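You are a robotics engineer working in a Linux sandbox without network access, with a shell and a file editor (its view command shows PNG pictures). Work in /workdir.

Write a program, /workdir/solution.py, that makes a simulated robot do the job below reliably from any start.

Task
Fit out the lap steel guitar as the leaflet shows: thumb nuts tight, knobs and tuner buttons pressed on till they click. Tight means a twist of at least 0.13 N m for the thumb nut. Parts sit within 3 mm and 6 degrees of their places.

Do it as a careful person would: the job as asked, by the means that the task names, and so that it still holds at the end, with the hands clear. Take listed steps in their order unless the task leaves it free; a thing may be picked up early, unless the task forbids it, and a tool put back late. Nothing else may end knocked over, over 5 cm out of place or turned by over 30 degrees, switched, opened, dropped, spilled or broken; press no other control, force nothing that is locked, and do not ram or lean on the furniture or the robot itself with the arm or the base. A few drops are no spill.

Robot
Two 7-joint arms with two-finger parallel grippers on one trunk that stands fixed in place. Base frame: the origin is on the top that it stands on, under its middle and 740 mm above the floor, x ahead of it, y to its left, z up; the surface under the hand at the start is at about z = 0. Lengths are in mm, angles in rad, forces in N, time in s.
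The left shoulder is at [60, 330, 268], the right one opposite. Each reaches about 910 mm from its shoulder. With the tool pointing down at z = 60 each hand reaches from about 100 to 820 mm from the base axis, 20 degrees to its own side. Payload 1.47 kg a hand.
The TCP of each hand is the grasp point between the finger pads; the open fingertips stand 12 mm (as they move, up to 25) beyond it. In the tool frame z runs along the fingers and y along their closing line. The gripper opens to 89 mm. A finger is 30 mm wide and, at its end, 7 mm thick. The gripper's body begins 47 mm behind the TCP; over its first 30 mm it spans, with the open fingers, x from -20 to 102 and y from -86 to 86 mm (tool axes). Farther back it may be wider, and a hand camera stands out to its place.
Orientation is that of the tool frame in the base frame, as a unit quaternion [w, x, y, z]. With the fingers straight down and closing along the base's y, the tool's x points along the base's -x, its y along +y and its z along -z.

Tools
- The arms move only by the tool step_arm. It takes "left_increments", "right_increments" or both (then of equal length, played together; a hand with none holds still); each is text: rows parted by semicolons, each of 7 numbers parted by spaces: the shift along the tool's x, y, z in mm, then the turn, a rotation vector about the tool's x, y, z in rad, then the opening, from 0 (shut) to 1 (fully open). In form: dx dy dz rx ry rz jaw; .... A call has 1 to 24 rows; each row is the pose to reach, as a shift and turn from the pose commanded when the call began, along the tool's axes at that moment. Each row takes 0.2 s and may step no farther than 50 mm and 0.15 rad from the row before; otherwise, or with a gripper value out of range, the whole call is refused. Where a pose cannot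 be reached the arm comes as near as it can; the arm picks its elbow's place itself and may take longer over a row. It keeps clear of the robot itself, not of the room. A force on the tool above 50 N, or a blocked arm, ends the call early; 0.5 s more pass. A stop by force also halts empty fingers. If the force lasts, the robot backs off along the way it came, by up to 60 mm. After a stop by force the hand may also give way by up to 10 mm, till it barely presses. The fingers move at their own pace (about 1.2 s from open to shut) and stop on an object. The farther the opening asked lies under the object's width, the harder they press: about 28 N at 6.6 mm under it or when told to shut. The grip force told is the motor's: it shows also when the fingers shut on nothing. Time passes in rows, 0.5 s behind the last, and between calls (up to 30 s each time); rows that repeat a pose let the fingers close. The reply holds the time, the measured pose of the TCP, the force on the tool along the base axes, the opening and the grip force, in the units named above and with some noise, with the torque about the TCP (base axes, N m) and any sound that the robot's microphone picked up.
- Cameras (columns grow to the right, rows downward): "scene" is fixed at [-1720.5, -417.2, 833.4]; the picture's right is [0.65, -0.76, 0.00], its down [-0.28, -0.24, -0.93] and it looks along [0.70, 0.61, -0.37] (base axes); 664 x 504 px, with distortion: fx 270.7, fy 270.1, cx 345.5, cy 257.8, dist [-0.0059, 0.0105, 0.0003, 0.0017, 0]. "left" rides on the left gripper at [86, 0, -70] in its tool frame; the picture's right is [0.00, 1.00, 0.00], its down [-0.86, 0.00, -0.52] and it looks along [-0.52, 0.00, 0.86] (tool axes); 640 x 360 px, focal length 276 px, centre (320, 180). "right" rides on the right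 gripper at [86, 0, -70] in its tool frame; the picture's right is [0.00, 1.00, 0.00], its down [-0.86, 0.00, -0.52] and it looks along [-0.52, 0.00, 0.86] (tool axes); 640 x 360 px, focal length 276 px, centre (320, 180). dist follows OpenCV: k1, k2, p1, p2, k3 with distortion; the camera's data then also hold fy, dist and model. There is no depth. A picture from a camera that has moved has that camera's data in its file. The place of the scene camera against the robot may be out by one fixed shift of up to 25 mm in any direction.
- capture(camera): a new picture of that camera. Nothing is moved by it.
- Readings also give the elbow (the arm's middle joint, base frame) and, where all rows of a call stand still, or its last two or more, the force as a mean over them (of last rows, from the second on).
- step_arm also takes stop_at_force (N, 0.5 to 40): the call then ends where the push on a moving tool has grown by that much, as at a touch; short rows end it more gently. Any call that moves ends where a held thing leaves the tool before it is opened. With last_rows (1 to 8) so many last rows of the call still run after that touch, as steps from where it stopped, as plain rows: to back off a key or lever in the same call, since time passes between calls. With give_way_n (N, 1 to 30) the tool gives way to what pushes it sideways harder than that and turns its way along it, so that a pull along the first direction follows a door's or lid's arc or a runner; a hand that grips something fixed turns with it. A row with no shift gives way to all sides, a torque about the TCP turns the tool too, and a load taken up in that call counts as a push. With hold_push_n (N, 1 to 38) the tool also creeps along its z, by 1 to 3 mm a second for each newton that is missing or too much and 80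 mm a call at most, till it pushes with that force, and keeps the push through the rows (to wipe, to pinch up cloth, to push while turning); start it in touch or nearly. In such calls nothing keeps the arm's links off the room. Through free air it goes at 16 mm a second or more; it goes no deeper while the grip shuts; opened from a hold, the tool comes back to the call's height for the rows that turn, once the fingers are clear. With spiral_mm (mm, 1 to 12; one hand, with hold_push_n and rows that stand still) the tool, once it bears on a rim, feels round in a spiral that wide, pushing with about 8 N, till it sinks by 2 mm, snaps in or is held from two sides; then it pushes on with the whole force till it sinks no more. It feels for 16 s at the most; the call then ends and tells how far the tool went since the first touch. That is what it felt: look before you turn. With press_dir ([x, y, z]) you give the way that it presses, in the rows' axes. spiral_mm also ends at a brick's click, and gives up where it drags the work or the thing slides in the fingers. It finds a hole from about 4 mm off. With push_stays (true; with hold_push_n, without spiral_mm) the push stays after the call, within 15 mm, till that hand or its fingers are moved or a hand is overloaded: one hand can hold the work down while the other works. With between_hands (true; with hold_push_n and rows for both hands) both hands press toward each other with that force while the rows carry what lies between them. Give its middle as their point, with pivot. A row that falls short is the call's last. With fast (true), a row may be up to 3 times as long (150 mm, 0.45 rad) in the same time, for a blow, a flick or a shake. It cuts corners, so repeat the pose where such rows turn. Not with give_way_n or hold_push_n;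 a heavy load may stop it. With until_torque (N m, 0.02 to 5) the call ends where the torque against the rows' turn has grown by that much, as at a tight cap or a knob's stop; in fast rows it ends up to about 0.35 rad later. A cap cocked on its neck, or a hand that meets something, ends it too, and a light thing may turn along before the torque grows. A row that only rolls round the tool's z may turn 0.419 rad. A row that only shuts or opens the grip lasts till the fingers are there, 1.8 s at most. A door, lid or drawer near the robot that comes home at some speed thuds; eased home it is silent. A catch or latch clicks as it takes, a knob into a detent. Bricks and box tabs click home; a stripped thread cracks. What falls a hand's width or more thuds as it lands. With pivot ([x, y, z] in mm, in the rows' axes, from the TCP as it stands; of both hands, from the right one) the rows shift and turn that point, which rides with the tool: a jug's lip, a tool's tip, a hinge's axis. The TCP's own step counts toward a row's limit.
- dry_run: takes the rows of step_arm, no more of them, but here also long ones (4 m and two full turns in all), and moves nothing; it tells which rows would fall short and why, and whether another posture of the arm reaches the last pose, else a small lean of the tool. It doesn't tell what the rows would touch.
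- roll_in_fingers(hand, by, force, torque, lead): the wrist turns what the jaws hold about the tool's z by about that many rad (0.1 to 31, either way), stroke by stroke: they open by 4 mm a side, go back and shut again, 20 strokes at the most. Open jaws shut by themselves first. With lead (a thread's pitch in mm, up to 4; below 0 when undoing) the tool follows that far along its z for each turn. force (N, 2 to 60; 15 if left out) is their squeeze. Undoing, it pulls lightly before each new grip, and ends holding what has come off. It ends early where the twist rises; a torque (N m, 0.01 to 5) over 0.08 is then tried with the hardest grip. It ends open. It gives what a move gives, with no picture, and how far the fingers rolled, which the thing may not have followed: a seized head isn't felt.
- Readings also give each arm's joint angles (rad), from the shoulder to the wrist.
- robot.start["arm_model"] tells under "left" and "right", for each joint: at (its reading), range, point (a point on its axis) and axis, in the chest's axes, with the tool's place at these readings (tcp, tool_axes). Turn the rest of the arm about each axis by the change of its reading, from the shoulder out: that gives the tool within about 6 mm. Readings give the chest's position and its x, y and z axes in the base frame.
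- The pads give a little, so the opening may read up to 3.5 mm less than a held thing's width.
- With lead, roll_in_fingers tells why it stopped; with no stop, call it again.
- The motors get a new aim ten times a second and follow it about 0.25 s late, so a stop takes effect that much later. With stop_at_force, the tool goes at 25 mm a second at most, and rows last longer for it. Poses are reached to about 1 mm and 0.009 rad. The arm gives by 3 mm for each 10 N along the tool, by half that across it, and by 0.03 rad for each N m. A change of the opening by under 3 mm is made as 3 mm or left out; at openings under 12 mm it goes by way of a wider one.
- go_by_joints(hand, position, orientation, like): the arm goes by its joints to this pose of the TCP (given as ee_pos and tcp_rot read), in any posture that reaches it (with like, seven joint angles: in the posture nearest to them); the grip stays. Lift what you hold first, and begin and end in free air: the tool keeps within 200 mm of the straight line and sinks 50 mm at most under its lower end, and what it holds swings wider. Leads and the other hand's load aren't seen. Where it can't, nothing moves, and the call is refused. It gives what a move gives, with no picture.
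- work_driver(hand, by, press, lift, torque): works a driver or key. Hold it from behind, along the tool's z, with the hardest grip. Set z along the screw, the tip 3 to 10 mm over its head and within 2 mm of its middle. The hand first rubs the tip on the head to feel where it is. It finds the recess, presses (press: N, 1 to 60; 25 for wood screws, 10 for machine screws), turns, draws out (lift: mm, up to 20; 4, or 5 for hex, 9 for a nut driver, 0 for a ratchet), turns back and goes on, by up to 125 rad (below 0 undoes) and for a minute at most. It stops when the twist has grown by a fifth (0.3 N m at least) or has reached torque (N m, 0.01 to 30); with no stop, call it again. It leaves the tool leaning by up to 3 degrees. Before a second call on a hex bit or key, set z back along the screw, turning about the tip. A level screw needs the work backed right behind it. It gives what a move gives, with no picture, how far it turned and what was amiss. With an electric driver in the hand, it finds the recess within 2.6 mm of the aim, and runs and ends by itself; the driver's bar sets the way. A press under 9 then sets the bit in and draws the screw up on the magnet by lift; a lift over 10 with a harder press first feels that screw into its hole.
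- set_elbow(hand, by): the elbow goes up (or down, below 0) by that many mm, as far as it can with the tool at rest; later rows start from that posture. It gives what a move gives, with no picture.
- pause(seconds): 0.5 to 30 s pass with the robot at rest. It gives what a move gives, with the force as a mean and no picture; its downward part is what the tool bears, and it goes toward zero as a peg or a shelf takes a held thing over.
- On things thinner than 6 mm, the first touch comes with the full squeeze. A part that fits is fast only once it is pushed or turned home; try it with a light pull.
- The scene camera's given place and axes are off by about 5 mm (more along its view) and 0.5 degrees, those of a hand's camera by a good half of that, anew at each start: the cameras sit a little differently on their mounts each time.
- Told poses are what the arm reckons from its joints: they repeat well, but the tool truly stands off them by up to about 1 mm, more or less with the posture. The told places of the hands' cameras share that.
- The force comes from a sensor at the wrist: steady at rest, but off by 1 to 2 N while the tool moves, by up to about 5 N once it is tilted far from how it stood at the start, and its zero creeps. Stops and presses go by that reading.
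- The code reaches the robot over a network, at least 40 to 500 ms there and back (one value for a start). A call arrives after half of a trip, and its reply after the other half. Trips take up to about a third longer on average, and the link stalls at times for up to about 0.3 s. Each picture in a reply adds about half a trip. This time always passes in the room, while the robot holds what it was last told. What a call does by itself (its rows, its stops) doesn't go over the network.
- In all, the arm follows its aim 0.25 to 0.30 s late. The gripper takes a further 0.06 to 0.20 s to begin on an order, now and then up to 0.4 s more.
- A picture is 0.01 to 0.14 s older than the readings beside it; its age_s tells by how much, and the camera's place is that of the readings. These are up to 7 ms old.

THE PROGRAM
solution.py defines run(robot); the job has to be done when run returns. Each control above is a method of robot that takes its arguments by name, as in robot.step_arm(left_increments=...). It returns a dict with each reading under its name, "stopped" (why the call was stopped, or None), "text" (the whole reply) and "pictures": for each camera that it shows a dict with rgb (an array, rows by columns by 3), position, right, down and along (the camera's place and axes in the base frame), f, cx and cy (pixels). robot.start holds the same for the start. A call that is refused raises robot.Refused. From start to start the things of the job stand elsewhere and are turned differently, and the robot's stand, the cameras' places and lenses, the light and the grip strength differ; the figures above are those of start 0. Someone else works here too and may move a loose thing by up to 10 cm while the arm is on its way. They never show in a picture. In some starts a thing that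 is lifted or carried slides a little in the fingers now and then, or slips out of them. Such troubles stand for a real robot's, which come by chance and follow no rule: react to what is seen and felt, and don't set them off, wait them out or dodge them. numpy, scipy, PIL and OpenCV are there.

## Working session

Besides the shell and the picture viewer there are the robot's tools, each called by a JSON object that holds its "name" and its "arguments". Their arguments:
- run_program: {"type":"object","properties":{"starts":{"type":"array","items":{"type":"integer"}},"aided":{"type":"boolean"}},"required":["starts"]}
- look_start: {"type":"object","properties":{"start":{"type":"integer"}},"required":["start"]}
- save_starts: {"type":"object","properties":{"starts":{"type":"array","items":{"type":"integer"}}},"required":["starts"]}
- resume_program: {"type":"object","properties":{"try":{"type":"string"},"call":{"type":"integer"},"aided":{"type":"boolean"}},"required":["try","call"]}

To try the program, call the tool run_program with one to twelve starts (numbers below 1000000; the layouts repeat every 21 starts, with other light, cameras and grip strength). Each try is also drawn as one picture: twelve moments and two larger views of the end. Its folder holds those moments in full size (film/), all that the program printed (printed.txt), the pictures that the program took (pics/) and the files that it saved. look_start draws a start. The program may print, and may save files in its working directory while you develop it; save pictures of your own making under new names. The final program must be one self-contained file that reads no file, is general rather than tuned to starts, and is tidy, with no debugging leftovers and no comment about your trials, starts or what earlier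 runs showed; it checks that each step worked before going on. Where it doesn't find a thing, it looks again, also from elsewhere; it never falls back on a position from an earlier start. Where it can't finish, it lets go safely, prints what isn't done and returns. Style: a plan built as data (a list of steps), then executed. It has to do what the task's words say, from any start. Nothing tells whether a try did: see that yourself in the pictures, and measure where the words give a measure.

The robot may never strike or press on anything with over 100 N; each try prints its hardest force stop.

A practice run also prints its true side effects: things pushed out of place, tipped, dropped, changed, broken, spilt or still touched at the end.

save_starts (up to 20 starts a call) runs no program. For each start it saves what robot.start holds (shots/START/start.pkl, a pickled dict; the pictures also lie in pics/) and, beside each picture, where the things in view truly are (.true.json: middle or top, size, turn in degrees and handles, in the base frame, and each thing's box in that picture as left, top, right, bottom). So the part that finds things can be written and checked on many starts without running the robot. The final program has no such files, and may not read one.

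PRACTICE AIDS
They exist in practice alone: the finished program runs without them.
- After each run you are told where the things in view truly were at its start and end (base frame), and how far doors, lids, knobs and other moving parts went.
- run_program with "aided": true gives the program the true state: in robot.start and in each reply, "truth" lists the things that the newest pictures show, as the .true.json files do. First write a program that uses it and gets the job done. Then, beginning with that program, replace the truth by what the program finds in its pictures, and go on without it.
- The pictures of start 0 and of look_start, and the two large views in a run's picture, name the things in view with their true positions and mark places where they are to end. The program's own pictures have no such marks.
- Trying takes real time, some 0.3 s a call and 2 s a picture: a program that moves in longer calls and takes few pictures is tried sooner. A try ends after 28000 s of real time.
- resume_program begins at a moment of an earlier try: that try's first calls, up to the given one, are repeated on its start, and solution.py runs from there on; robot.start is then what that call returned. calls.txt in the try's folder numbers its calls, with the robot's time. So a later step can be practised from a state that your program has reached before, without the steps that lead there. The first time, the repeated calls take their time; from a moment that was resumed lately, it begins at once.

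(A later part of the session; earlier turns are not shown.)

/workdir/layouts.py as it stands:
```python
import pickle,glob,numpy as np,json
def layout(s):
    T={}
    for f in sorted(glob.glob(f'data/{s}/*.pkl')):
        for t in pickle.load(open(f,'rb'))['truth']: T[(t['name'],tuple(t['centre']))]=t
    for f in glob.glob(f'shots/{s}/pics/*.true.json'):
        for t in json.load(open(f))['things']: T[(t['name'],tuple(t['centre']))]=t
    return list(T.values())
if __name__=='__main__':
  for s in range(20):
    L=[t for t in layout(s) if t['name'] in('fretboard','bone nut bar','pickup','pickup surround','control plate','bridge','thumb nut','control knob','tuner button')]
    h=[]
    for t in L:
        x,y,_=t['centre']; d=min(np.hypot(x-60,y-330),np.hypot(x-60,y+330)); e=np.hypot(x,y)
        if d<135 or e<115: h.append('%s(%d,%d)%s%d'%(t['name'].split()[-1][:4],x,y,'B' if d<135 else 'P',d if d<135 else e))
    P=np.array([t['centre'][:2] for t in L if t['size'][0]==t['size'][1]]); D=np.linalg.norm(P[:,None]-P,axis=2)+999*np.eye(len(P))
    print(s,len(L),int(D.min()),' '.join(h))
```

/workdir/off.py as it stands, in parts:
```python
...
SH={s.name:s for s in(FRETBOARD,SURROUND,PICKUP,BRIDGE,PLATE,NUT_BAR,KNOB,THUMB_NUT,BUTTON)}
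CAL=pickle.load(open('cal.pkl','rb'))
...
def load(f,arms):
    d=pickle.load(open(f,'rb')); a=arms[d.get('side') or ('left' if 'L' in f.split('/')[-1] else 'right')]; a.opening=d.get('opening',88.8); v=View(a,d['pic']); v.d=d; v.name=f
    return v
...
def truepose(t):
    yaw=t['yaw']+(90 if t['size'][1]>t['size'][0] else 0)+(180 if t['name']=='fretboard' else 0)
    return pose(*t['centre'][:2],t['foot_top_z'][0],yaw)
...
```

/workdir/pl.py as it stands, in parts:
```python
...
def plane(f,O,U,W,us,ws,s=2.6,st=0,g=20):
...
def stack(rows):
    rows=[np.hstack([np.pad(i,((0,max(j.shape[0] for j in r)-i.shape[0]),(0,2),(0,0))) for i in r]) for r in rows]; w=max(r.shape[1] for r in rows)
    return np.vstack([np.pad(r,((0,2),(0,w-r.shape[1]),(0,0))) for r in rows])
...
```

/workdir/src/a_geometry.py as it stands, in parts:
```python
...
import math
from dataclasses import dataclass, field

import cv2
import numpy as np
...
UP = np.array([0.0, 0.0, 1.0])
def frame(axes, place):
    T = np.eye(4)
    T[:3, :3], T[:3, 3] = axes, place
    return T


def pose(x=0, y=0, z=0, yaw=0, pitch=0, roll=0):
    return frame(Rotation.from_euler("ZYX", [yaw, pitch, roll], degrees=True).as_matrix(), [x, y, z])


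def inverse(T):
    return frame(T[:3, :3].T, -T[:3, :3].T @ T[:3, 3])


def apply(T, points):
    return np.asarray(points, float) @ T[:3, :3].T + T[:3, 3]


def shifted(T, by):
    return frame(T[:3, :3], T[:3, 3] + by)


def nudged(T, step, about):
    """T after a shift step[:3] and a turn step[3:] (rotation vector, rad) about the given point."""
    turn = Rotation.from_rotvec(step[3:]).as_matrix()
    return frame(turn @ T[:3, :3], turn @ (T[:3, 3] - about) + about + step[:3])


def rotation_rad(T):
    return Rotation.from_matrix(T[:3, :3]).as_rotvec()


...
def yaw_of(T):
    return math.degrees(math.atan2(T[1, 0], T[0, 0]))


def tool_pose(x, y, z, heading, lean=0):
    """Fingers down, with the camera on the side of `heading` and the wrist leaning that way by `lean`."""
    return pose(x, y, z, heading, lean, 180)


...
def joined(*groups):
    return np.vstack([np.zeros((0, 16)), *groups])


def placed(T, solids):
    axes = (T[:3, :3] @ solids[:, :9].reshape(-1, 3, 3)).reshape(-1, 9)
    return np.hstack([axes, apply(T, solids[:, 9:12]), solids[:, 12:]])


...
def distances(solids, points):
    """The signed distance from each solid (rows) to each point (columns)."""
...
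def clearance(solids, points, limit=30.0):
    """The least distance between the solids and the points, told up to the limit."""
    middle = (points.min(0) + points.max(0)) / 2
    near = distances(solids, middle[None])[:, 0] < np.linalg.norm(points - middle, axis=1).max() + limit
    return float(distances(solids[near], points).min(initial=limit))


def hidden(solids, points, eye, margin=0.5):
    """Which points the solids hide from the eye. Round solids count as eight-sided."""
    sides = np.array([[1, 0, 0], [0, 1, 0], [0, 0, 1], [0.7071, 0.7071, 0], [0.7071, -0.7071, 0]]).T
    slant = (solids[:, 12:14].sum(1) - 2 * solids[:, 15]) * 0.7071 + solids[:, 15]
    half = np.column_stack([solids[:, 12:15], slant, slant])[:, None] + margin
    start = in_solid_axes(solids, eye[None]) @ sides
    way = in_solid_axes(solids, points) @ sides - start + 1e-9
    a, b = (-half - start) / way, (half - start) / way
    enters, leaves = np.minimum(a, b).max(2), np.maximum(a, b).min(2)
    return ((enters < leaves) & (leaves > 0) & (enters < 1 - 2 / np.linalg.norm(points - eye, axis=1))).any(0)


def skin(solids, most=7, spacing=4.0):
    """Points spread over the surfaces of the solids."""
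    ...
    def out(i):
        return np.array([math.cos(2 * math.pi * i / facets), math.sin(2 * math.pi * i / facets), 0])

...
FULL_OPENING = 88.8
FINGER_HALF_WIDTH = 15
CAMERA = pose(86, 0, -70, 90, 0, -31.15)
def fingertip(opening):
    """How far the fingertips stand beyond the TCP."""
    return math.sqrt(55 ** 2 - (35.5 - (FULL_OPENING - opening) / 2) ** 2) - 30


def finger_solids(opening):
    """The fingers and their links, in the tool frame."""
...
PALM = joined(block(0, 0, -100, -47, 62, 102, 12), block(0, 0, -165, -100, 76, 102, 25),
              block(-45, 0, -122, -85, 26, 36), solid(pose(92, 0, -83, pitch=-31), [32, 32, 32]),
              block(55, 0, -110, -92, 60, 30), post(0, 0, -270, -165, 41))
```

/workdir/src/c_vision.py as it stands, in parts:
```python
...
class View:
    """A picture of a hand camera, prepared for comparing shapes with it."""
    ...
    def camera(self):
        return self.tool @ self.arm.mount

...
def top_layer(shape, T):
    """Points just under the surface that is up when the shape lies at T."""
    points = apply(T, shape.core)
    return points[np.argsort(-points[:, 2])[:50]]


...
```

```bash
cd /workdir
python - <<'E'
s=open('/workdir/src/a_geometry.py').read()
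s=s.replace("from dataclasses import dataclass, field\n","from dataclasses import dataclass\nfrom functools import lru_cache\n")
s=s.replace('''def hidden(solids''','''def tops(solids):
    return solids[:, 11] + (np.abs(solids[:, 6:9]) * solids[:, 12:15]).sum(1)


def hidden(solids''')
s+='''PALM_SKIN = skin(PALM, 5)


@lru_cache(maxsize=None)
def finger_skin(opening):
    return skin(finger_solids(opening), 6, 6.0)
'''
open('/workdir/src/a_geometry.py','w').write(s)
E
cat > src/d_arm.py <<'E'


# -------------------------------------------------------------------------------------------------------- arms

STIFFNESS = 2.3  # N for each mm that the tool is commanded into a surface below it


class Trouble(Exception):
    """Something went wrong in a way that a fresh look and another try may mend."""


class Chain:
    """The joints of one arm, as the robot describes them at the start."""

    def __init__(self, start, side):
        model = start["arm_model"][side]
        chest = frame(np.array(start["chest axes"]).T, start["chest position"])
        self.sign = 1 if side == "right" else -1
        self.zero, (self.low, self.high) = np.array(model["at"]), np.array(model["range"]).T
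        self.points, self.axes = apply(chest, model["point"]), np.array(model["axis"]) @ chest[:3, :3].T
        self.tool = chest @ frame(Rotation.from_matrix(np.array(model["tool_axes"]).T).as_matrix(), model["tcp"])
        self.shoulder = self.points[0]

    def forward(self, joints):
        """The tool's pose, and for each joint a point on its axis and the axis."""
        T, points, axes = np.eye(4), [], []
        turns = Rotation.from_rotvec(self.axes * (joints - self.zero)[:, None]).as_matrix()
        for point, axis, turn in zip(self.points, self.axes, turns):
            points.append(T[:3, :3] @ point + T[:3, 3])
            axes.append(T[:3, :3] @ axis)
            T = T @ frame(turn, point - turn @ point)
        return T @ self.tool, np.array(points), np.array(axes)

    def posture(self, tool):
        """Elbow-up joint angles (rad) for a tool pose, with the elbow swung aside only if need be; or None."""
        wrist = apply(tool, [0, 0, -247]) - self.shoulder
        if not 160 < np.linalg.norm(wrist) < 700:
            return None
        bearing = self.sign * math.atan2(wrist[1], wrist[0])
        roll = bearing - self.sign * math.radians(yaw_of(tool))
        for swing in (0, 0.25, -0.25, 0.45, -0.45):
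            joints = self.solve(tool, np.array([bearing - 0.8 * swing, -0.2, swing, 2.2, 0, 1.1, roll]))
            if joints is not None and (joints > self.low + 0.08).all() and (joints < self.high - 0.03).all():
                return joints
        return None

    def solve(self, tool, joints):
        for _ in range(20):
            T, points, axes = self.forward(joints)
            error = np.r_[(tool[:3, 3] - T[:3, 3]) / 300, rotation_rad(tool @ inverse(T))]
            if np.abs(error).max() < 1e-3:
                joints[6] = (joints[6] + np.pi) % (2 * np.pi) - np.pi
                return joints
            rates = np.vstack([np.cross(axes, T[:3, 3] - points).T / 300, axes.T]) * [1, 1, 0, 1, 1, 1, 1]
            step = rates.T @ np.linalg.solve(rates @ rates.T + 1e-3 * np.eye(6), error)
            joints = joints + step * min(1, 0.5 / np.abs(step).max())
        return None


class Arm:
    """One arm with its hand and camera. Moves are given in the base frame, and start from the measured pose."""

    def __init__(self, robot, side):
        self.robot, self.side, self.chain = robot, side, Chain(robot.start, side)
        self.outward = -self.chain.sign
        self.mount, self.table_colour = CAMERA, None
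        self.camera_bias, self.bias_samples = np.zeros(3), []
        self.load, self.parked, self.clicked = None, False, False
        self.read(robot.start)
        self.jaw = self.opening

    def read(self, reply):
        w, x, y, z = reply[f"{self.side}_tcp_rot"]
        self.pose = frame(Rotation.from_quat([x, y, z, w]).as_matrix(), reply[f"{self.side}_ee_pos"])
        self.joints = np.array(reply[f"{self.side}_joint angles"], float)
        self.opening = float(reply[f"{self.side}_opening"])
        self.force = np.array(reply[f"{self.side}_wrist_force"], float)
        self.time = reply["time"]

    def call(self, control, **arguments):
        try:
            reply = getattr(self.robot, control)(**arguments)
        except self.robot.Refused as refusal:
            raise Trouble(f"{control} was refused: {refusal}") from None
        if reply.get(f"{self.side}_ee_pos") is not None:
            self.read(reply)
        sounds = " ".join(row for row in reply["text"].splitlines() if row.startswith("heard"))
        self.clicked = self.clicked or "snap" in sounds or "click" in sounds
        return reply

    def rows(self, poses):
        steps = [inverse(self.pose) @ T for T in poses]
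        text = ";".join(" ".join(f"{v:.4f}" for v in (*T[:3, 3], *rotation_rad(T), self.jaw / FULL_OPENING))
                        for T in steps)
        return {f"{self.side}_increments": text}

    def follow(self, poses, **options):
        """Runs through the poses. Tells whether it got to the end without a stop."""
        reply = self.call("step_arm", **self.rows(poses[:24]), **options)
        if "out of reach" in reply["text"]:
            raise Trouble("a pose was out of reach")
        return not reply["stopped"] and (len(poses) <= 24 or self.follow(poses[24:], **options))

    def move(self, goal, step=30.0, **options):
        return self.follow(straight(self.pose, goal, step), **options)

    def shift(self, by, step=30.0, **options):
        return self.move(shifted(self.pose, by), step, **options)

    def reaches(self, goal):
        return "every row" in self.call("dry_run", **self.rows(straight(self.pose, goal, 12.0)[-24:]))["text"]

    def set_jaw(self, opening):
        opening = min(opening, FULL_OPENING)
        if abs(opening - self.jaw) > 1:
            self.jaw = opening
            self.follow([self.pose])

    def go(self, goal, joints):
        x, y, z, w = Rotation.from_matrix(goal[:3, :3]).as_quat().tolist()
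        self.parked = False
        reply = self.call("go_by_joints", hand=self.side, position=goal[:3, 3].tolist(), orientation=[w, x, y, z],
                          like=joints.tolist())
        if reply["stopped"]:
            raise Trouble(f"a move was stopped: {reply['stopped']}")

    def look(self):
        view = View(self, self.call("capture", camera=self.side)["pictures"][self.side])
        self.bias_samples.append(view.told[:3, 3] - self.pose[:3, 3])
        self.camera_bias = np.median(self.bias_samples[:7], 0)
        self.pose = view.tool
        return view


def straight(start, goal, step):
    """Poses on the straight way from start to goal, at most `step` mm and 0.14 rad apart."""
    change = np.r_[goal[:3, 3] - start[:3, 3], rotation_rad(goal @ inverse(start))]
    count = max(1, math.ceil(np.linalg.norm(change[:3]) / step), math.ceil(np.linalg.norm(change[3:]) / 0.14))
    return [nudged(start, change * (i + 1) / count, start[:3, 3]) for i in range(count)]
E
cat > src/e_planner.py <<'E'


# ---------------------------------------------------------------------------------------------------- planning

CLEAR_HEIGHT = 76.0  # what travels, fingers or part, stays this high: above all that stands on the body
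NO_WAY = math.inf


@dataclass(eq=False)
class Part:
    shape: Shape
    pose: np.ndarray

    @property
    def solids(self):
        return placed(self.pose, self.shape.solids)


@dataclass(eq=False)
class Grip:
    arm: Arm
    part: Part
    hold: np.ndarray  # the tool's pose in the part's frame
    width: float
    lean: float
    cost: float
    opening: float = 0.0

    @property
    def tool(self):
        return self.part.pose @ self.hold

    @property
    def way(self):
        """The direction in which the hand backs away; a leaning hand has to come in from its side."""
        return pose(yaw=yaw_of(self.tool), pitch=1.4 * self.lean)[:3, 2]

    @property
    def start(self):
        """The pose from which the hand sets in."""
        lowest = apply(self.tool, finger_skin(round(self.opening)))[:, 2].min()
        return shifted(self.tool, self.way * max(CLEAR_HEIGHT - lowest, 30) / self.way[2])


def alike(shape, T):
    """All the poses in which the shape is the same as at T."""
    return [T @ pose(yaw=yaw) for yaw in range(0, 360, shape.repeat or 15)]


def above(T, hold):
    """The tool's pose that keeps a held part clear above the pose T."""
    return shifted(T, UP * max(CLEAR_HEIGHT - T[2, 3], 15)) @ hold


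def possible_grips(arm, part):
    shape = part.shape
    length, width, height = shape.size
    if shape.round:
        sides = [(turn, width, 0, 0) for turn in range(0, 360, 15)]
    else:
        sides = [(turn, width, share * length, 20 * abs(share))
                 for turn in (0, 180) for share in (0, 0.1, -0.1, 0.2, -0.2, 0.3, -0.3)]
        sides += [(turn, length, 0, 4) for turn in (90, 270) if length < FULL_OPENING - 4]
    for turn, span, offset, cost in sides:
        for lean in (0, 15, 25, 35) if shape.round else (0, 10, -10, 20, -20, 30):
            corner = FINGER_HALF_WIDTH * math.sin(math.radians(abs(lean)))
            if shape.round:
                tips = pose(z=max(shape.grip_height, corner + 1), yaw=turn)
            else:
                tips = pose(offset, 0, shape.grip_height + corner, turn) @ pose(x=-6 * np.sign(lean))
            hold = tips @ tool_pose(0, 0, 0, 0, lean) @ pose(z=-fingertip(span))
            yield Grip(arm, part, hold, span, lean, cost + abs(lean) * (0.1 if shape.round else 0.2 + 2 / height))


def posture_cost(arm, tool):
    joints = arm.chain.posture(tool)
    if joints is None:
        return NO_WAY
    points = arm.chain.forward(joints)[1]
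    forearm = np.linspace(points[3], points[5], 8)
    if clearance(ROBOT, forearm[2:], 60) < 55:
        return NO_WAY
    reach = np.linalg.norm(points[5] - points[0])
    return 6 * abs(joints[2]) + 0.5 * abs(joints[6]) + 4 * max(0, abs(joints[6]) - 2.5) + max(0, reach - 450) / 40


def room_cost(tool, start, opening, obstacles):
    """How tight it gets for the hand on the straight way from `start` to `tool`."""
    fingers, palm = apply(tool, finger_skin(round(opening))), apply(tool, PALM_SKIN)
    beside = obstacles[tops(obstacles) > fingers[:, 2].min() - 0.3]
    back, room = start[:3, 3] - tool[:3, 3], 8.0
    for share in (0, 0.1, 0.25, 0.5, 1):
        room = min(room, clearance(beside, fingers + share * back, 8), clearance(ROBOT, fingers + share * back, 13) - 5,
                   clearance(joined(obstacles, TABLE), palm + share * back, 13) - 5)
        if room < 1.2:
            return NO_WAY
    return 0.15 * (8 - room) ** 2


def pick_cost(grip, obstacles):
    """The cost of taking the part with this grip. Sets the grip's opening to the best one."""
    grip.opening = min(grip.width + 16, FULL_OPENING)
    cost = posture_cost(grip.arm, grip.tool)
    if cost == NO_WAY:
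        return cost
    start = grip.start
    cost += 0.5 * posture_cost(grip.arm, start)
    cost += 5 * hidden(obstacles, top_layer(grip.part.shape, grip.part.pose), (start @ CAMERA)[:3, 3]).mean()
    options = [(room_cost(grip.tool, start, opening, obstacles) + extra, opening)
               for opening, extra in ((grip.opening, 0), (min(grip.width + 9, FULL_OPENING), 2))]
    extra, grip.opening = min(options)
    return cost + extra


def placing(grip, poses, obstacles):
    """The cost of the best of the poses for the part to be set down in, and that pose."""
    options = sorted((posture_cost(grip.arm, T @ grip.hold), i) for i, T in enumerate(poses))
    best = NO_WAY, None
    for cost, i in options:
        if cost >= best[0]:
            break
        start = above(poses[i], grip.hold)
        cost += room_cost(poses[i] @ grip.hold, start, min(grip.width + 8, FULL_OPENING), obstacles)
        if cost < best[0] and grip.arm.chain.posture(start) is not None:
            best = cost, poses[i]
    return best


def best_grip(grips, seat, obstacles, detour):
    """The cheapest of the grips on one part, and the pose in which it takes the part to its seat.

    The pose is None if the part has to be set down and taken anew first, which costs `detour` more.
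    """
    best, seatings = (NO_WAY, None, None), {}
    for grip in sorted(grips, key=lambda g: g.cost):
        if grip.cost >= best[0]:
            break
        shape = grip.part.shape
        kind = grip.arm if shape.round else grip
        if shape.round and grip.lean:
            onward, goal = NO_WAY, None
        else:
            if kind not in seatings:
                seatings[kind] = (*placing(grip, alike(shape, seat), obstacles), grip.hold)
            onward, goal, hold = seatings[kind]
            goal = goal if goal is None else goal @ hold @ inverse(grip.hold)
        if onward > detour:
            onward, goal = detour, None
        if grip.cost + onward < best[0]:
            cost = grip.cost + onward + pick_cost(grip, obstacles)
            best = (cost, grip, goal) if cost < best[0] else best
    return best


def free_spot(grip, arms, seat, obstacles, area):
    """A pose on the table where this grip can leave the part, and from which a hand can take it to its seat."""
    shape = grip.part.shape
    grid = np.stack(np.meshgrid(np.arange(area[0], area[2], 20), np.arange(area[1], area[3], 20), 5), -1).reshape(-1, 3)
    room = distances(obstacles, grid).min(0) - shape.size[1] / 2
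    way = sum(np.linalg.norm(grid[:, :2] - T[:2, 3], axis=1) for T in (grip.part.pose, seat))
    cramped = sum(np.maximum(230 - np.linalg.norm(grid[:, :2] - arm.chain.shoulder[:2], axis=1), 0) for arm in arms)
    best = NO_WAY, None
    for i in np.argsort(way + 20 * np.maximum(45 - room, 0) + 20 * cramped)[:24]:
        for yaw in [0] if shape.round else range(0, 360, 45):
            spot = pose(*grid[i, :2], 0, yaw)
            if clearance(obstacles, apply(spot, shape.skin)) < 12:
                continue
            cost, goal = placing(grip, alike(shape, spot) if shape.round else [spot], obstacles)
            if cost < best[0]:
                upright = [g for arm in arms for g in possible_grips(arm, Part(shape, goal)) if g.cost < 1]
                cost += best_grip(upright, seat, obstacles, NO_WAY)[0]
                best = (cost, goal) if cost < best[0] else best
        if best[0] < 5:
            break
    return best[1]


def route(arm, goal, obstacles):
    """Stops, as (pose, joint angles), that bring the hand and its load to the goal without touching anything."""
    points = [finger_skin(round(arm.opening))[::3], PALM_SKIN[::2]]
    if arm.load:
        points.append(apply(inverse(arm.load.hold), arm.load.part.shape.skin[::5]))
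    points = np.vstack(points)
    front = tool_pose(320, arm.outward * 220, 220, 0)
    ends = min(clearance(obstacles, apply(T, points)) for T in (arm.pose, goal))
    for rises in ((), (0, 45), (45, 0), (45, 45), (110, 110), (45, None, 45), (110, None, 110)):
        bases = (arm.pose, front, goal) if None in rises else (arm.pose, goal)
        stops = [T if rise is None else shifted(T, rise * UP) for T, rise in zip(bases, rises) if rise != 0] + [goal]
        postures = [arm.chain.posture(T) for T in stops]
        if any(joints is None for joints in postures):
            continue
        path = [joints for a, b in zip([arm.joints] + postures, postures)
                for joints in np.linspace(a, b, 3 + int(np.abs(b - a).max() / 0.07))[1:-1]]
        if all(clearance(obstacles, apply(arm.chain.forward(joints)[0], points)) > min(7, ends - 2) for joints in path):
            return list(zip(stops, postures))
    raise Trouble("there is no clear way for the hand")
E
cat > t_plan.py <<'E'
from off import *
import types
SEQ=[(FRETBOARD,pose(0,32.5,40,90)),(NUT_BAR,pose(0,245,32)),(PICKUP,pose(0,-273,26)),(PLATE,pose(64,-247,40,90)),(SURROUND,pose(0,-273,40)),(BRIDGE,pose(0,-337,40))]+[(THUMB_NUT,pose(x,y,52)) for x,y in STUDS]+[(KNOB,pose(x,y,45)) for x,y in POTS]+[(BUTTON,pose(x,y,49)) for x,y in TUNERS]
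for s in map(int,sys.argv[1:]) if sys.argv[1:] else range(20):
    rob=types.SimpleNamespace(start=pickle.load(open(f'shots/{s}/start.pkl','rb'))); arms=[Arm(rob,k) for k in('left','right')]
    B=CAL[s][0]; parts=[Part(SH[t['name']],truepose(t)) for t in layout(s) if t['name'] in SH]
    fixed=joined(ROBOT,placed(B,joined(BODY.solids,KEEP_OUT)),*[placed(shifted(p.pose,-12*UP),p.shape.stand) for p in parts if p.shape.stand is not None]); done=[]; out=[]; t0=time.time()
    obs=lambda w:joined(fixed,*[p.solids for p in parts+done if p is not w])
    for sh,seat in SEQ:
        seat=B@seat
        for k in range(2):
            c,g,goal=min((best_grip([g for a in arms for g in possible_grips(a,p)],seat,obs(p),12 if sh.round else 25) for p in parts if p.shape is sh),key=lambda r:r[0],default=(NO_WAY,None,None))
            if g is None: out.append('**%s NONE'%sh.name); break
            txt='%s:%s%.0f'%(sh.name.split()[-1][:4],g.arm.side[0],c)+(' L%d'%g.lean if g.lean else '')+(' end' if g.width!=sh.size[1] else '')+(' o%d'%(g.hold@pose(z=fingertip(g.width)))[0,3] if not sh.round and g.cost>.1 else '')+(' n' if g.opening<min(88,g.width+15) else '')
            if goal is not None: out.append(txt); parts.remove(g.part); done.append(Part(sh,goal)); break
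            T=free_spot(g,arms,seat,obs(g.part),(100,-400,340,400)); out.append(txt+' ->'+('**NOSPOT' if T is None else '(%d,%d)'%tuple(T[:2,3])))
            if T is None: break
            g.part.pose=T
    print(s,'%.0fs'%(time.time()-t0),' | '.join(out),flush=True)
E
timeout 570 python t_plan.py
```

```text
0 17s fret:l3 o-41 | bar:l6 end o0 | pick:r0 | plat:l5 o-10 | surr:r1 | brid:r9 L10 end o0 | nut:l7 | nut:r15 L25 ->(220,-160) | nut:r0 | knob:r0 | knob:r1 | butt:l0 | butt:r12 ->(160,120) | butt:l1 | butt:r12 ->(160,120) | butt:l1 | butt:r12 ->(160,120) | butt:l0 | butt:l16 L35 ->(160,120) | butt:l1 | butt:l16 L35 ->(160,120) | butt:l1
1 15s fret:l3 o-41 | bar:l0 | pick:r1 | plat:r3 o10 | surr:r1 | brid:l9 | nut:l4 | **thumb nut NONE | knob:r0 | knob:r1 | butt:r12 ->(160,120) | butt:l0 | butt:r12 ->(160,120) | butt:l1 | butt:r12 ->(160,120) | butt:l1 | butt:l14 L15 ->(160,120) | butt:l0 | butt:l15 L25 ->(160,120) | butt:l1 | butt:l15 L25 ->(160,120) | butt:l1
2 15s fret:l3 o-41 | bar:l6 end o0 | pick:r0 | plat:l5 o-10 | surr:r1 | brid:r9 L20 o2 | nut:l6 | nut:r16 L35 ->(240,-180) | nut:r0 | knob:r0 | knob:r1 | butt:l0 | butt:r12 ->(160,120) | butt:l1 | butt:l14 L15 ->(300,300) | butt:l1 | butt:l14 L15 ->(160,120) | butt:l0 | butt:l15 L25 ->(160,120) | butt:l1 | butt:r16 L25 ->(160,120) | butt:l1
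3 17s fret:r5 | bar:l3 L10 o6 | pick:r1 | plat:l3 o-10 | surr:r4 o8 | brid:l10 end o0 | nut:l2 | nut:r16 L35 ->(180,-120) | nut:r0 | knob:l15 L25 ->(180,-60) | knob:r0 | knob:r15 L25 ->(140,-20) | knob:r1 | butt:l1 | butt:r13 ->(140,100) | butt:l0 | butt:l14 L15 ->(120,100) | butt:l0 | butt:l15 L25 ->(140,100) | butt:l0 | butt:l16 L35 ->(120,100) | butt:l0 | butt:l16 L35 ->(140,100) | butt:l0
4 15s fret:l3 o-41 | bar:l0 | pick:r0 | plat:l5 o-10 | surr:r1 | brid:r7 L20 o-6 | nut:l7 | nut:r22 L15 n ->(220,-160) | nut:r0 | knob:r0 | knob:r3 | butt:l0 | butt:r12 ->(160,120) | butt:l1 | butt:r14 ->(160,120) | butt:l1 | butt:l15 L25 ->(160,120) | butt:l0 | butt:l15 L25 ->(160,120) | butt:l1 | butt:r15 L15 ->(160,120) | butt:l1
5 16s fret:l3 o-41 | bar:l0 | pick:r1 | plat:r5 o20 | surr:r3 o8 | brid:l10 | nut:l4 | nut:r15 L15 ->(220,-160) | nut:r0 | knob:r0 | knob:r1 | butt:l0 | butt:r12 ->(160,120) | butt:l1 | butt:l14 L15 ->(160,120) | butt:l1 | butt:l15 L25 ->(160,120) | butt:l0 | butt:l15 L25 ->(300,300) | butt:l1 | butt:l16 L35 ->(160,120) | butt:l1
6 18s fret:l3 o-41 | bar:l1 | pick:r1 | plat:r3 o-10 | surr:r3 o8 | brid:r10 L10 end o0 | nut:l4 | nut:l14 ->(220,-160) | nut:r0 | knob:r0 | knob:r1 | butt:r12 ->(160,100) | butt:l0 | butt:r12 ->(160,120) | butt:l1 | butt:l14 L15 ->(160,120) | butt:l1 | butt:l15 L25 ->(160,120) | butt:l0 | butt:r15 L15 ->(160,120) | butt:l1 | butt:l16 L35 ->(160,120) | butt:l1
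7 15s fret:r1 | bar:l14 L30 end o0 | pick:r1 | plat:r16 L-10 o-4 | surr:l4 | brid:l13 L-20 o-6 | nut:r15 L25 ->(200,-140) | nut:r0 | nut:r16 L35 ->(200,-140) | nut:r0 | knob:r0 | knob:r1 | butt:l0 | butt:l5 | butt:r5 | butt:l15 L25 ->(100,100) | butt:l0 | butt:l16 L35 ->(120,100) | butt:l1 | butt:r15 L15 ->(140,100) | butt:l1
8 11s fret:r1 | bar:l0 | pick:r1 | plat:r14 L-10 o-4 | surr:r9 L20 o-6 | brid:r8 L20 o6 | nut:r16 L35 ->(240,-180) | nut:r0 | **thumb nut NONE | knob:r0 | knob:l12 ->(240,-180) | knob:r1 | butt:l0 | butt:l1 | butt:r4 | butt:r12 ->(200,140) | butt:l0 | butt:r4 | butt:r15 L15 ->(200,140) | butt:l0
9 15s fret:r1 | bar:l11 L20 end o0 | pick:r1 | plat:r9 o-20 | surr:l4 | brid:l18 L-10 end o0 | nut:r15 L25 ->(200,-120) | nut:r0 | nut:r16 L35 ->(200,-120) | nut:r0 | knob:r0 | knob:r2 | butt:l0 | butt:r12 ->(140,100) | butt:l1 | butt:r4 | butt:r14 ->(140,100) | butt:l0 | butt:l14 L15 ->(100,100) | butt:l1 | butt:l16 L35 ->(140,100) | butt:l1
10 14s fret:r1 | bar:l0 | pick:r1 | plat:l15 L-10 o-4 | surr:l42 L-10 o-14 n ->(240,-180) | surr:r0 | brid:r7 L20 o6 | nut:r1 | nut:r15 L25 ->(240,-180) | nut:r0 | knob:r0 | knob:l12 ->(240,-180) | knob:r1 | butt:l0 | butt:l2 | butt:r4 | butt:r13 ->(200,140) | butt:l0 | butt:r6 | butt:r14 L15 ->(140,80) | butt:l0
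11 18s fret:l3 o-41 | bar:l3 o-5 | pick:r1 | plat:l5 o-10 | surr:r18 L10 o20 n | brid:r11 L30 o-6 | nut:l4 | nut:r20 L25 ->(240,-180) | nut:r0 | knob:r0 | knob:r1 | butt:l0 | butt:r12 ->(180,60) | butt:l1 | butt:r13 ->(100,80) | butt:l1 | butt:r12 ->(160,120) | butt:l0 | butt:l16 L35 ->(160,120) | butt:l1 | butt:r16 L25 ->(160,120) | butt:l1
12 10s fret:r1 | bar:l0 | pick:r1 | plat:l14 L-10 o-4 | surr:r9 L20 o-6 | brid:r9 L20 o-2 | nut:r7 | nut:r15 L25 ->(240,-180) | nut:r0 | knob:r0 | knob:l12 ->(240,-180) | knob:r1 | butt:l0 | butt:l3 | butt:l4 | butt:l14 L15 ->(200,140) | butt:l0 | butt:r6 | butt:l14 L15 ->(200,140) | butt:l0
13 14s fret:r1 | bar:l0 | pick:r1 | plat:l14 L-10 o-4 | surr:l15 L-20 o-6 | brid:r6 L10 o-2 | nut:l14 ->(260,-140) | nut:r0 | nut:r16 L35 ->(260,-140) | nut:r0 | knob:r0 | knob:l13 ->(240,-180) | knob:r1 | butt:l0 | butt:l1 | butt:r4 | butt:r12 ->(200,140) | butt:l0 | butt:r7 | butt:r15 L15 ->(200,140) | butt:l0
14 14s fret:r1 | bar:l0 | pick:r1 | plat:l14 L-10 o-4 | surr:r10 L10 o2 n | brid:r8 L20 o6 | nut:r14 L15 ->(240,-180) | nut:r0 | nut:r16 L35 ->(240,-180) | nut:r0 | knob:r0 | knob:l14 ->(240,-180) | knob:r1 | butt:l0 | butt:l1 | butt:l1 | butt:r12 ->(200,140) | butt:l0 | butt:r15 L25 ->(200,140) | butt:l1 | butt:l16 L35 ->(200,140) | butt:l0
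15 17s fret:l3 o-41 | bar:l1 | pick:r1 | plat:l5 o-10 | surr:r5 | brid:r12 L20 o-14 n | nut:l9 | nut:l15 L15 ->(240,-100) | nut:r0 | knob:r0 | knob:r1 | butt:r12 ->(160,120) | butt:l0 | butt:r12 ->(160,120) | butt:l1 | butt:r13 ->(160,120) | butt:l1 | butt:r14 L15 ->(100,100) | butt:l0 | butt:r15 L25 ->(120,80) | butt:l0 | butt:l16 L35 ->(160,120) | butt:l1
16 11s fret:r1 | bar:l0 | pick:r0 | plat:l19 L10 o-4 | surr:l14 L-20 o-6 | brid:r9 L10 o-10 | nut:r15 L25 ->(260,-140) | nut:r0 | nut:r16 L35 ->(260,-140) | nut:r0 | knob:r0 | knob:l12 ->(240,-180) | knob:r1 | butt:l0 | butt:l1 | butt:l3 | butt:l3 | butt:l14 L15 ->(200,140) | butt:l1 | butt:r15 L15 ->(200,140) | butt:l0
17 11s fret:r1 | bar:l2 | pick:r1 | plat:r14 L10 o-25 | surr:r9 L20 o-6 | brid:r8 L20 o6 | nut:r15 L25 ->(260,-140) | nut:r0 | nut:r16 L35 ->(260,-140) | nut:r0 | knob:r0 | knob:l12 ->(240,-180) | knob:r1 | butt:l0 | butt:l0 | butt:l3 | butt:r12 ->(200,140) | butt:l0 | butt:r5 | butt:r8
18 16s fret:r1 | bar:l9 L10 end o0 | pick:r1 | plat:l11 o-10 | surr:l12 o-8 | brid:l16 L-20 o-6 | nut:r15 L25 ->(180,-120) | nut:r0 | nut:r15 L15 ->(200,-120) | nut:r0 | knob:r0 | knob:l14 L15 ->(140,-80) | knob:r1 | butt:l2 | butt:r12 ->(100,100) | butt:l1 | butt:r4 | butt:l14 L15 ->(100,100) | butt:l0 | butt:l15 L25 ->(100,100) | butt:l1 | butt:l16 L35 ->(140,100) | butt:l1
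19 12s fret:r1 | bar:l0 | pick:r3 L10 o-6 | plat:l26 ->**NOSPOT | surr:r19 L30 o20 | brid:r1 | nut:r14 L15 ->(260,-180) | nut:r0 | nut:r16 L35 ->(260,-180) | nut:r0 | knob:l13 ->(260,-200) | knob:r0 | knob:l14 ->(260,-200) | knob:r0 | butt:l0 | butt:l0 | butt:l0 | butt:l0 | butt:l0 | butt:r1
```

```bash
cd /workdir; sed -i 's/share \* length, 20 \* abs(share))/share * length, abs(share) * length \/ 5)/' src/e_planner.py; cat > t.py <<'E'
from off import *
import types
for s,name in((1,'thumb nut'),(8,'thumb nut'),(19,'control plate')):
    rob=types.SimpleNamespace(start=pickle.load(open(f'shots/{s}/start.pkl','rb'))); arms=[Arm(rob,k) for k in('left','right')]
    B=CAL[s][0]; parts=[Part(SH[t['name']],truepose(t)) for t in layout(s) if t['name'] in SH]
    print(s,B[:2,3],[(p.shape.name[-5:],*p.pose[:2,3].astype(int).tolist(),round(yaw_of(p.pose))) for p in parts if p.pose[1,3]<-100])
    fixed=joined(ROBOT,placed(B,joined(BODY.solids,KEEP_OUT)),*[placed(shifted(p.pose,-12*UP),p.shape.stand) for p in parts if p.shape.stand is not None])
    p=min([p for p in parts if p.shape.name==name],key=lambda p:np.hypot(p.pose[0,3]-60,p.pose[1,3]+330)); print(' d',np.hypot(p.pose[0,3]-60,p.pose[1,3]+330))
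    O=joined(fixed,*[q.solids for q in parts if q is not p and (q.shape.round or s==19)]); R=[]
    for g in possible_grips(arms[1],p):
        g.opening=g.width+9; F=apply(g.tool,finger_skin(round(g.opening))); H=apply(g.tool,PALM_SKIN)
        R.append((round(yaw_of(g.tool)),g.lean,int((g.hold@pose(z=fingertip(g.width)))[0,3]),posture_cost(g.arm,g.tool),posture_cost(g.arm,g.start),clearance(ROBOT,F)-5,clearance(O[tops(O)>F[:,2].min()-.3],F),clearance(joined(O,TABLE),H)-5, *([placing(g,alike(p.shape,B@pose(64,-247,40,90)),O)[0]] if s==19 else [])))
    R=np.array(R); print(R[np.isfinite(R[:,3])&(R[:,5]>-6)&(R[:,7]>-8)].round(1)[:30])
E
python t.py
```

```text
1 [372.    55.17] [('round', 205, -149, 113), ('ridge', 240, -277, 110), ('b nut', 104, -164, -104), ('b nut', 279, -388, -89)]
 d 171.73234989366446
[[-14.   35.    0.    0.2   0.2  25.   24.5  19.2]
 [  1.   25.    0.    0.2   0.3  25.   20.4  25. ]
 [  1.   35.    0.    0.2   0.2  25.   20.4  17.4]
 [ 16.   25.    0.    0.2   0.2  25.   17.   25. ]
 [ 16.   35.    0.    0.1   0.1  25.   16.2  19.2]
 [ 31.   25.    0.    0.1   0.1  25.   15.5  25. ]
 [ 31.   35.    0.    0.1   0.1  25.   14.3  18. ]
 [ 46.   15.    0.    0.1   0.1  25.   18.3  25. ]
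 [ 46.   25.    0.    0.1   0.1  25.   16.1  21.1]
 [ 46.   35.    0.    0.1   0.1  25.   14.3   1.7]
 [ 61.   15.    0.    0.1   0.1  25.   21.7  25. ]
 [ 61.   25.    0.    0.    0.   25.   18.9  21.1]
 [ 61.   35.    0.    0.    0.   25.   16.1   1.8]
 [ 76.   15.    0.    0.    0.   25.   26.4  25. ]
 [ 76.   25.    0.    0.    0.   25.   23.1  25. ]
 [ 76.   35.    0.    0.    0.   25.   20.    7.2]
 [ 91.   15.    0.    0.1   0.1  25.   27.5  10.6]
 [ 91.   25.    0.    0.1   0.1  25.   24.1  10.6]
 [ 91.   35.    0.    0.    0.   25.   20.9   7.2]
 [106.   15.    0.    0.1   0.1  25.   21.9  -3. ]
 [106.   25.    0.    0.1   0.1  25.   19.1  -2.3]
 [121.   25.    0.    0.1   0.2  25.   16.2  -4. ]
 [136.   25.    0.    0.2   0.2  25.   15.5  -0.9]
 [151.   25.    0.    0.3   0.3  25.   16.9  25. ]
 [151.   35.    0.    0.2   0.2  25.   16.   19.2]
 [166.   35.    0.    0.2   0.2  25.   19.9  19.2]]
8 [372.04 -45.09] [('ickup', 258, -130, 90), ('round', 214, -237, 90), ('plate', 89, -133, -68), ('ridge', 230, -400, 101), ('b nut', 183, -337, -78), ('b nut', 299, -486, -89), (' knob', 167, -110, -105), (' knob', 181, -154, -68)]
 d 123.1990259701756
[[-78.   35.    0.    0.1   0.1  25.   30.   19.2]
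 [-63.   35.    0.    0.1   0.1  25.   30.   10.9]
 [-48.   35.    0.    0.1   0.1  25.   30.   12.4]
 [-33.   25.    0.    0.1   0.1  25.   30.   -0.9]
 [-18.   25.    0.    0.    0.   25.   30.   -0.9]
 [ -3.   25.    0.    0.    0.   25.   30.   -0.9]
 [ 12.   25.    0.    0.    0.   25.   30.   -0.9]
 [ 27.   25.    0.    0.1   0.1  25.   30.   -0.9]
 [ 57.   35.    0.    0.1   0.1  25.   30.    7.9]
 [ 72.   35.    0.    0.1   0.1  25.   30.   19.2]]
19 [ 371.9  -144.64] [('t bar', 173, -124, 108), ('ickup', 254, -226, 79), ('round', 188, -334, 75), ('plate', 107, -218, -61), ('ridge', 239, -484, 103), (' knob', 197, -200, -123), (' knob', 182, -247, -108), ('b nut', 143, -480, -66), ('b nut', 106, -406, -122)]
 d 121.46192819151193
[[119.   30.    6.    0.1   0.1  25.   30.   25.    0.4]
 [119.   30.   -4.    0.1   0.1  25.   30.   25.    0.4]
 [119.   30.  -14.    0.1   0.1  25.   30.   16.5   0.3]
 [119.   30.  -25.    0.1   0.1  25.   30.    6.5   0.3]]
```

```bash
cd /workdir; python - <<'E'
from off import *
from pl import plane,stack
ims=[]
for s in(0,1,8,9,12,19):
    B=CAL[s][0]; print(s,{t['name']:(np.round(np.array(t['centre'])-B[:3,3]).tolist(),t['size'],t['yaw']) for t in layout(s) if t['name'] not in SH})
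    X,Y,Z=np.eye(3)
    ims.append([plane(f'data/{s}/topR0.pkl',[B[0,3],B[1,3],32],Y,X,(-620,-360),(-140,60),.8,s),plane(f'data/{s}/topL0.pkl',[B[0,3],B[1,3],25],Y,X,(360,620),(-140,60),.8,s)])
cv2.imwrite('v/a.png',stack([ims[0]+ims[1]+ims[2],ims[3]+ims[4]+ims[5]]))
E
```

```text
0 {'long batten rest': ([-112.0, 180.0, 6.0], [270.0, 70.0, 12.0], -90.0), 'packet of strings': ([-42.0, 515.0, 9.0], [110.0, 110.0, 18.0], -82.0), 'tin of wax': ([-42.0, -525.0, 16.0], [90.0, 90.0, 32.0], -90.0), 'leaflet': ([225.0, 98.0, 133.0], [420.0, 193.0, 265.0], -89.0), 'lap steel body': ([-0.0, -0.0, 30.0], [760.0, 168.0, 60.0], -90.0), 'short batten rest': ([-254.0, -197.0, 6.0], [80.0, 40.0, 12.0], -66.0), 'banded pack of coasters': ([-32.0, 815.0, 12.0], [96.0, 96.0, 24.0], -90.0)}
1 {'long batten rest': ([-112.0, 180.0, 6.0], [270.0, 70.0, 12.0], -90.0), 'packet of strings': ([-42.0, 515.0, 9.0], [110.0, 110.0, 18.0], -82.0), 'tin of wax': ([-42.0, -525.0, 16.0], [90.0, 90.0, 32.0], -90.0), 'leaflet': ([226.0, 32.0, 133.0], [420.0, 193.0, 265.0], -94.0), 'lap steel body': ([-0.0, -0.0, 30.0], [760.0, 168.0, 60.0], -90.0), 'short batten rest': ([-263.0, -131.0, 6.0], [80.0, 40.0, 12.0], -96.0), 'banded pack of coasters': ([-32.0, 815.0, 12.0], [96.0, 96.0, 24.0], -90.0)}
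8 {'long batten rest': ([-112.0, 180.0, 6.0], [270.0, 70.0, 12.0], -90.0), 'packet of strings': ([-42.0, 515.0, 9.0], [110.0, 110.0, 18.0], -82.0), 'tin of wax': ([-42.0, -525.0, 16.0], [90.0, 90.0, 32.0], -90.0), 'leaflet': ([223.0, 44.0, 133.0], [420.0, 193.0, 265.0], -87.0), 'lap steel body': ([-0.0, 0.0, 30.0], [760.0, 168.0, 60.0], -90.0), 'banded pack of coasters': ([-32.0, 815.0, 12.0], [96.0, 96.0, 24.0], -90.0)}
9 {'long batten rest': ([-112.0, 180.0, 6.0], [270.0, 70.0, 12.0], -90.0), 'packet of strings': ([-42.0, 515.0, 9.0], [110.0, 110.0, 18.0], -82.0), 'tin of wax': ([-42.0, -525.0, 16.0], [90.0, 90.0, 32.0], -90.0), 'leaflet': ([205.0, 34.0, 133.0], [420.0, 193.0, 265.0], -88.0), 'lap steel body': ([0.0, -0.0, 30.0], [760.0, 168.0, 60.0], -90.0), 'short batten rest': ([-248.0, -120.0, 6.0], [80.0, 40.0, 12.0], -72.0), 'banded pack of coasters': ([-32.0, 815.0, 12.0], [96.0, 96.0, 24.0], -90.0), 'wooden muddler': ([-38.0, 945.0, 75.0], [24.0, 24.0, 142.0], -90.0)}
12 {'long batten rest': ([-112.0, 180.0, 6.0], [270.0, 70.0, 12.0], -90.0), 'packet of strings': ([-42.0, 515.0, 9.0], [110.0, 110.0, 18.0], -82.0), 'tin of wax': ([-42.0, -525.0, 16.0], [90.0, 90.0, 32.0], -90.0), 'leaflet': ([220.0, 57.0, 133.0], [420.0, 193.0, 265.0], -97.0), 'lap steel body': ([0.0, 0.0, 30.0], [760.0, 168.0, 60.0], -90.0), 'short batten rest': ([-233.0, -205.0, 6.0], [80.0, 40.0, 12.0], -86.0), 'banded pack of coasters': ([-32.0, 815.0, 12.0], [96.0, 96.0, 24.0], -90.0)}
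19 {'long batten rest': ([-112.0, 180.0, 6.0], [270.0, 70.0, 12.0], -90.0), 'packet of strings': ([-42.0, 515.0, 9.0], [110.0, 110.0, 18.0], -82.0), 'tin of wax': ([-42.0, -525.0, 16.0], [90.0, 90.0, 32.0], -90.0), 'lap steel body': ([0.0, -0.0, 30.0], [760.0, 168.0, 60.0], -90.0), 'leaflet': ([219.0, 34.0, 133.0], [420.0, 193.0, 265.0], -90.0)}
```

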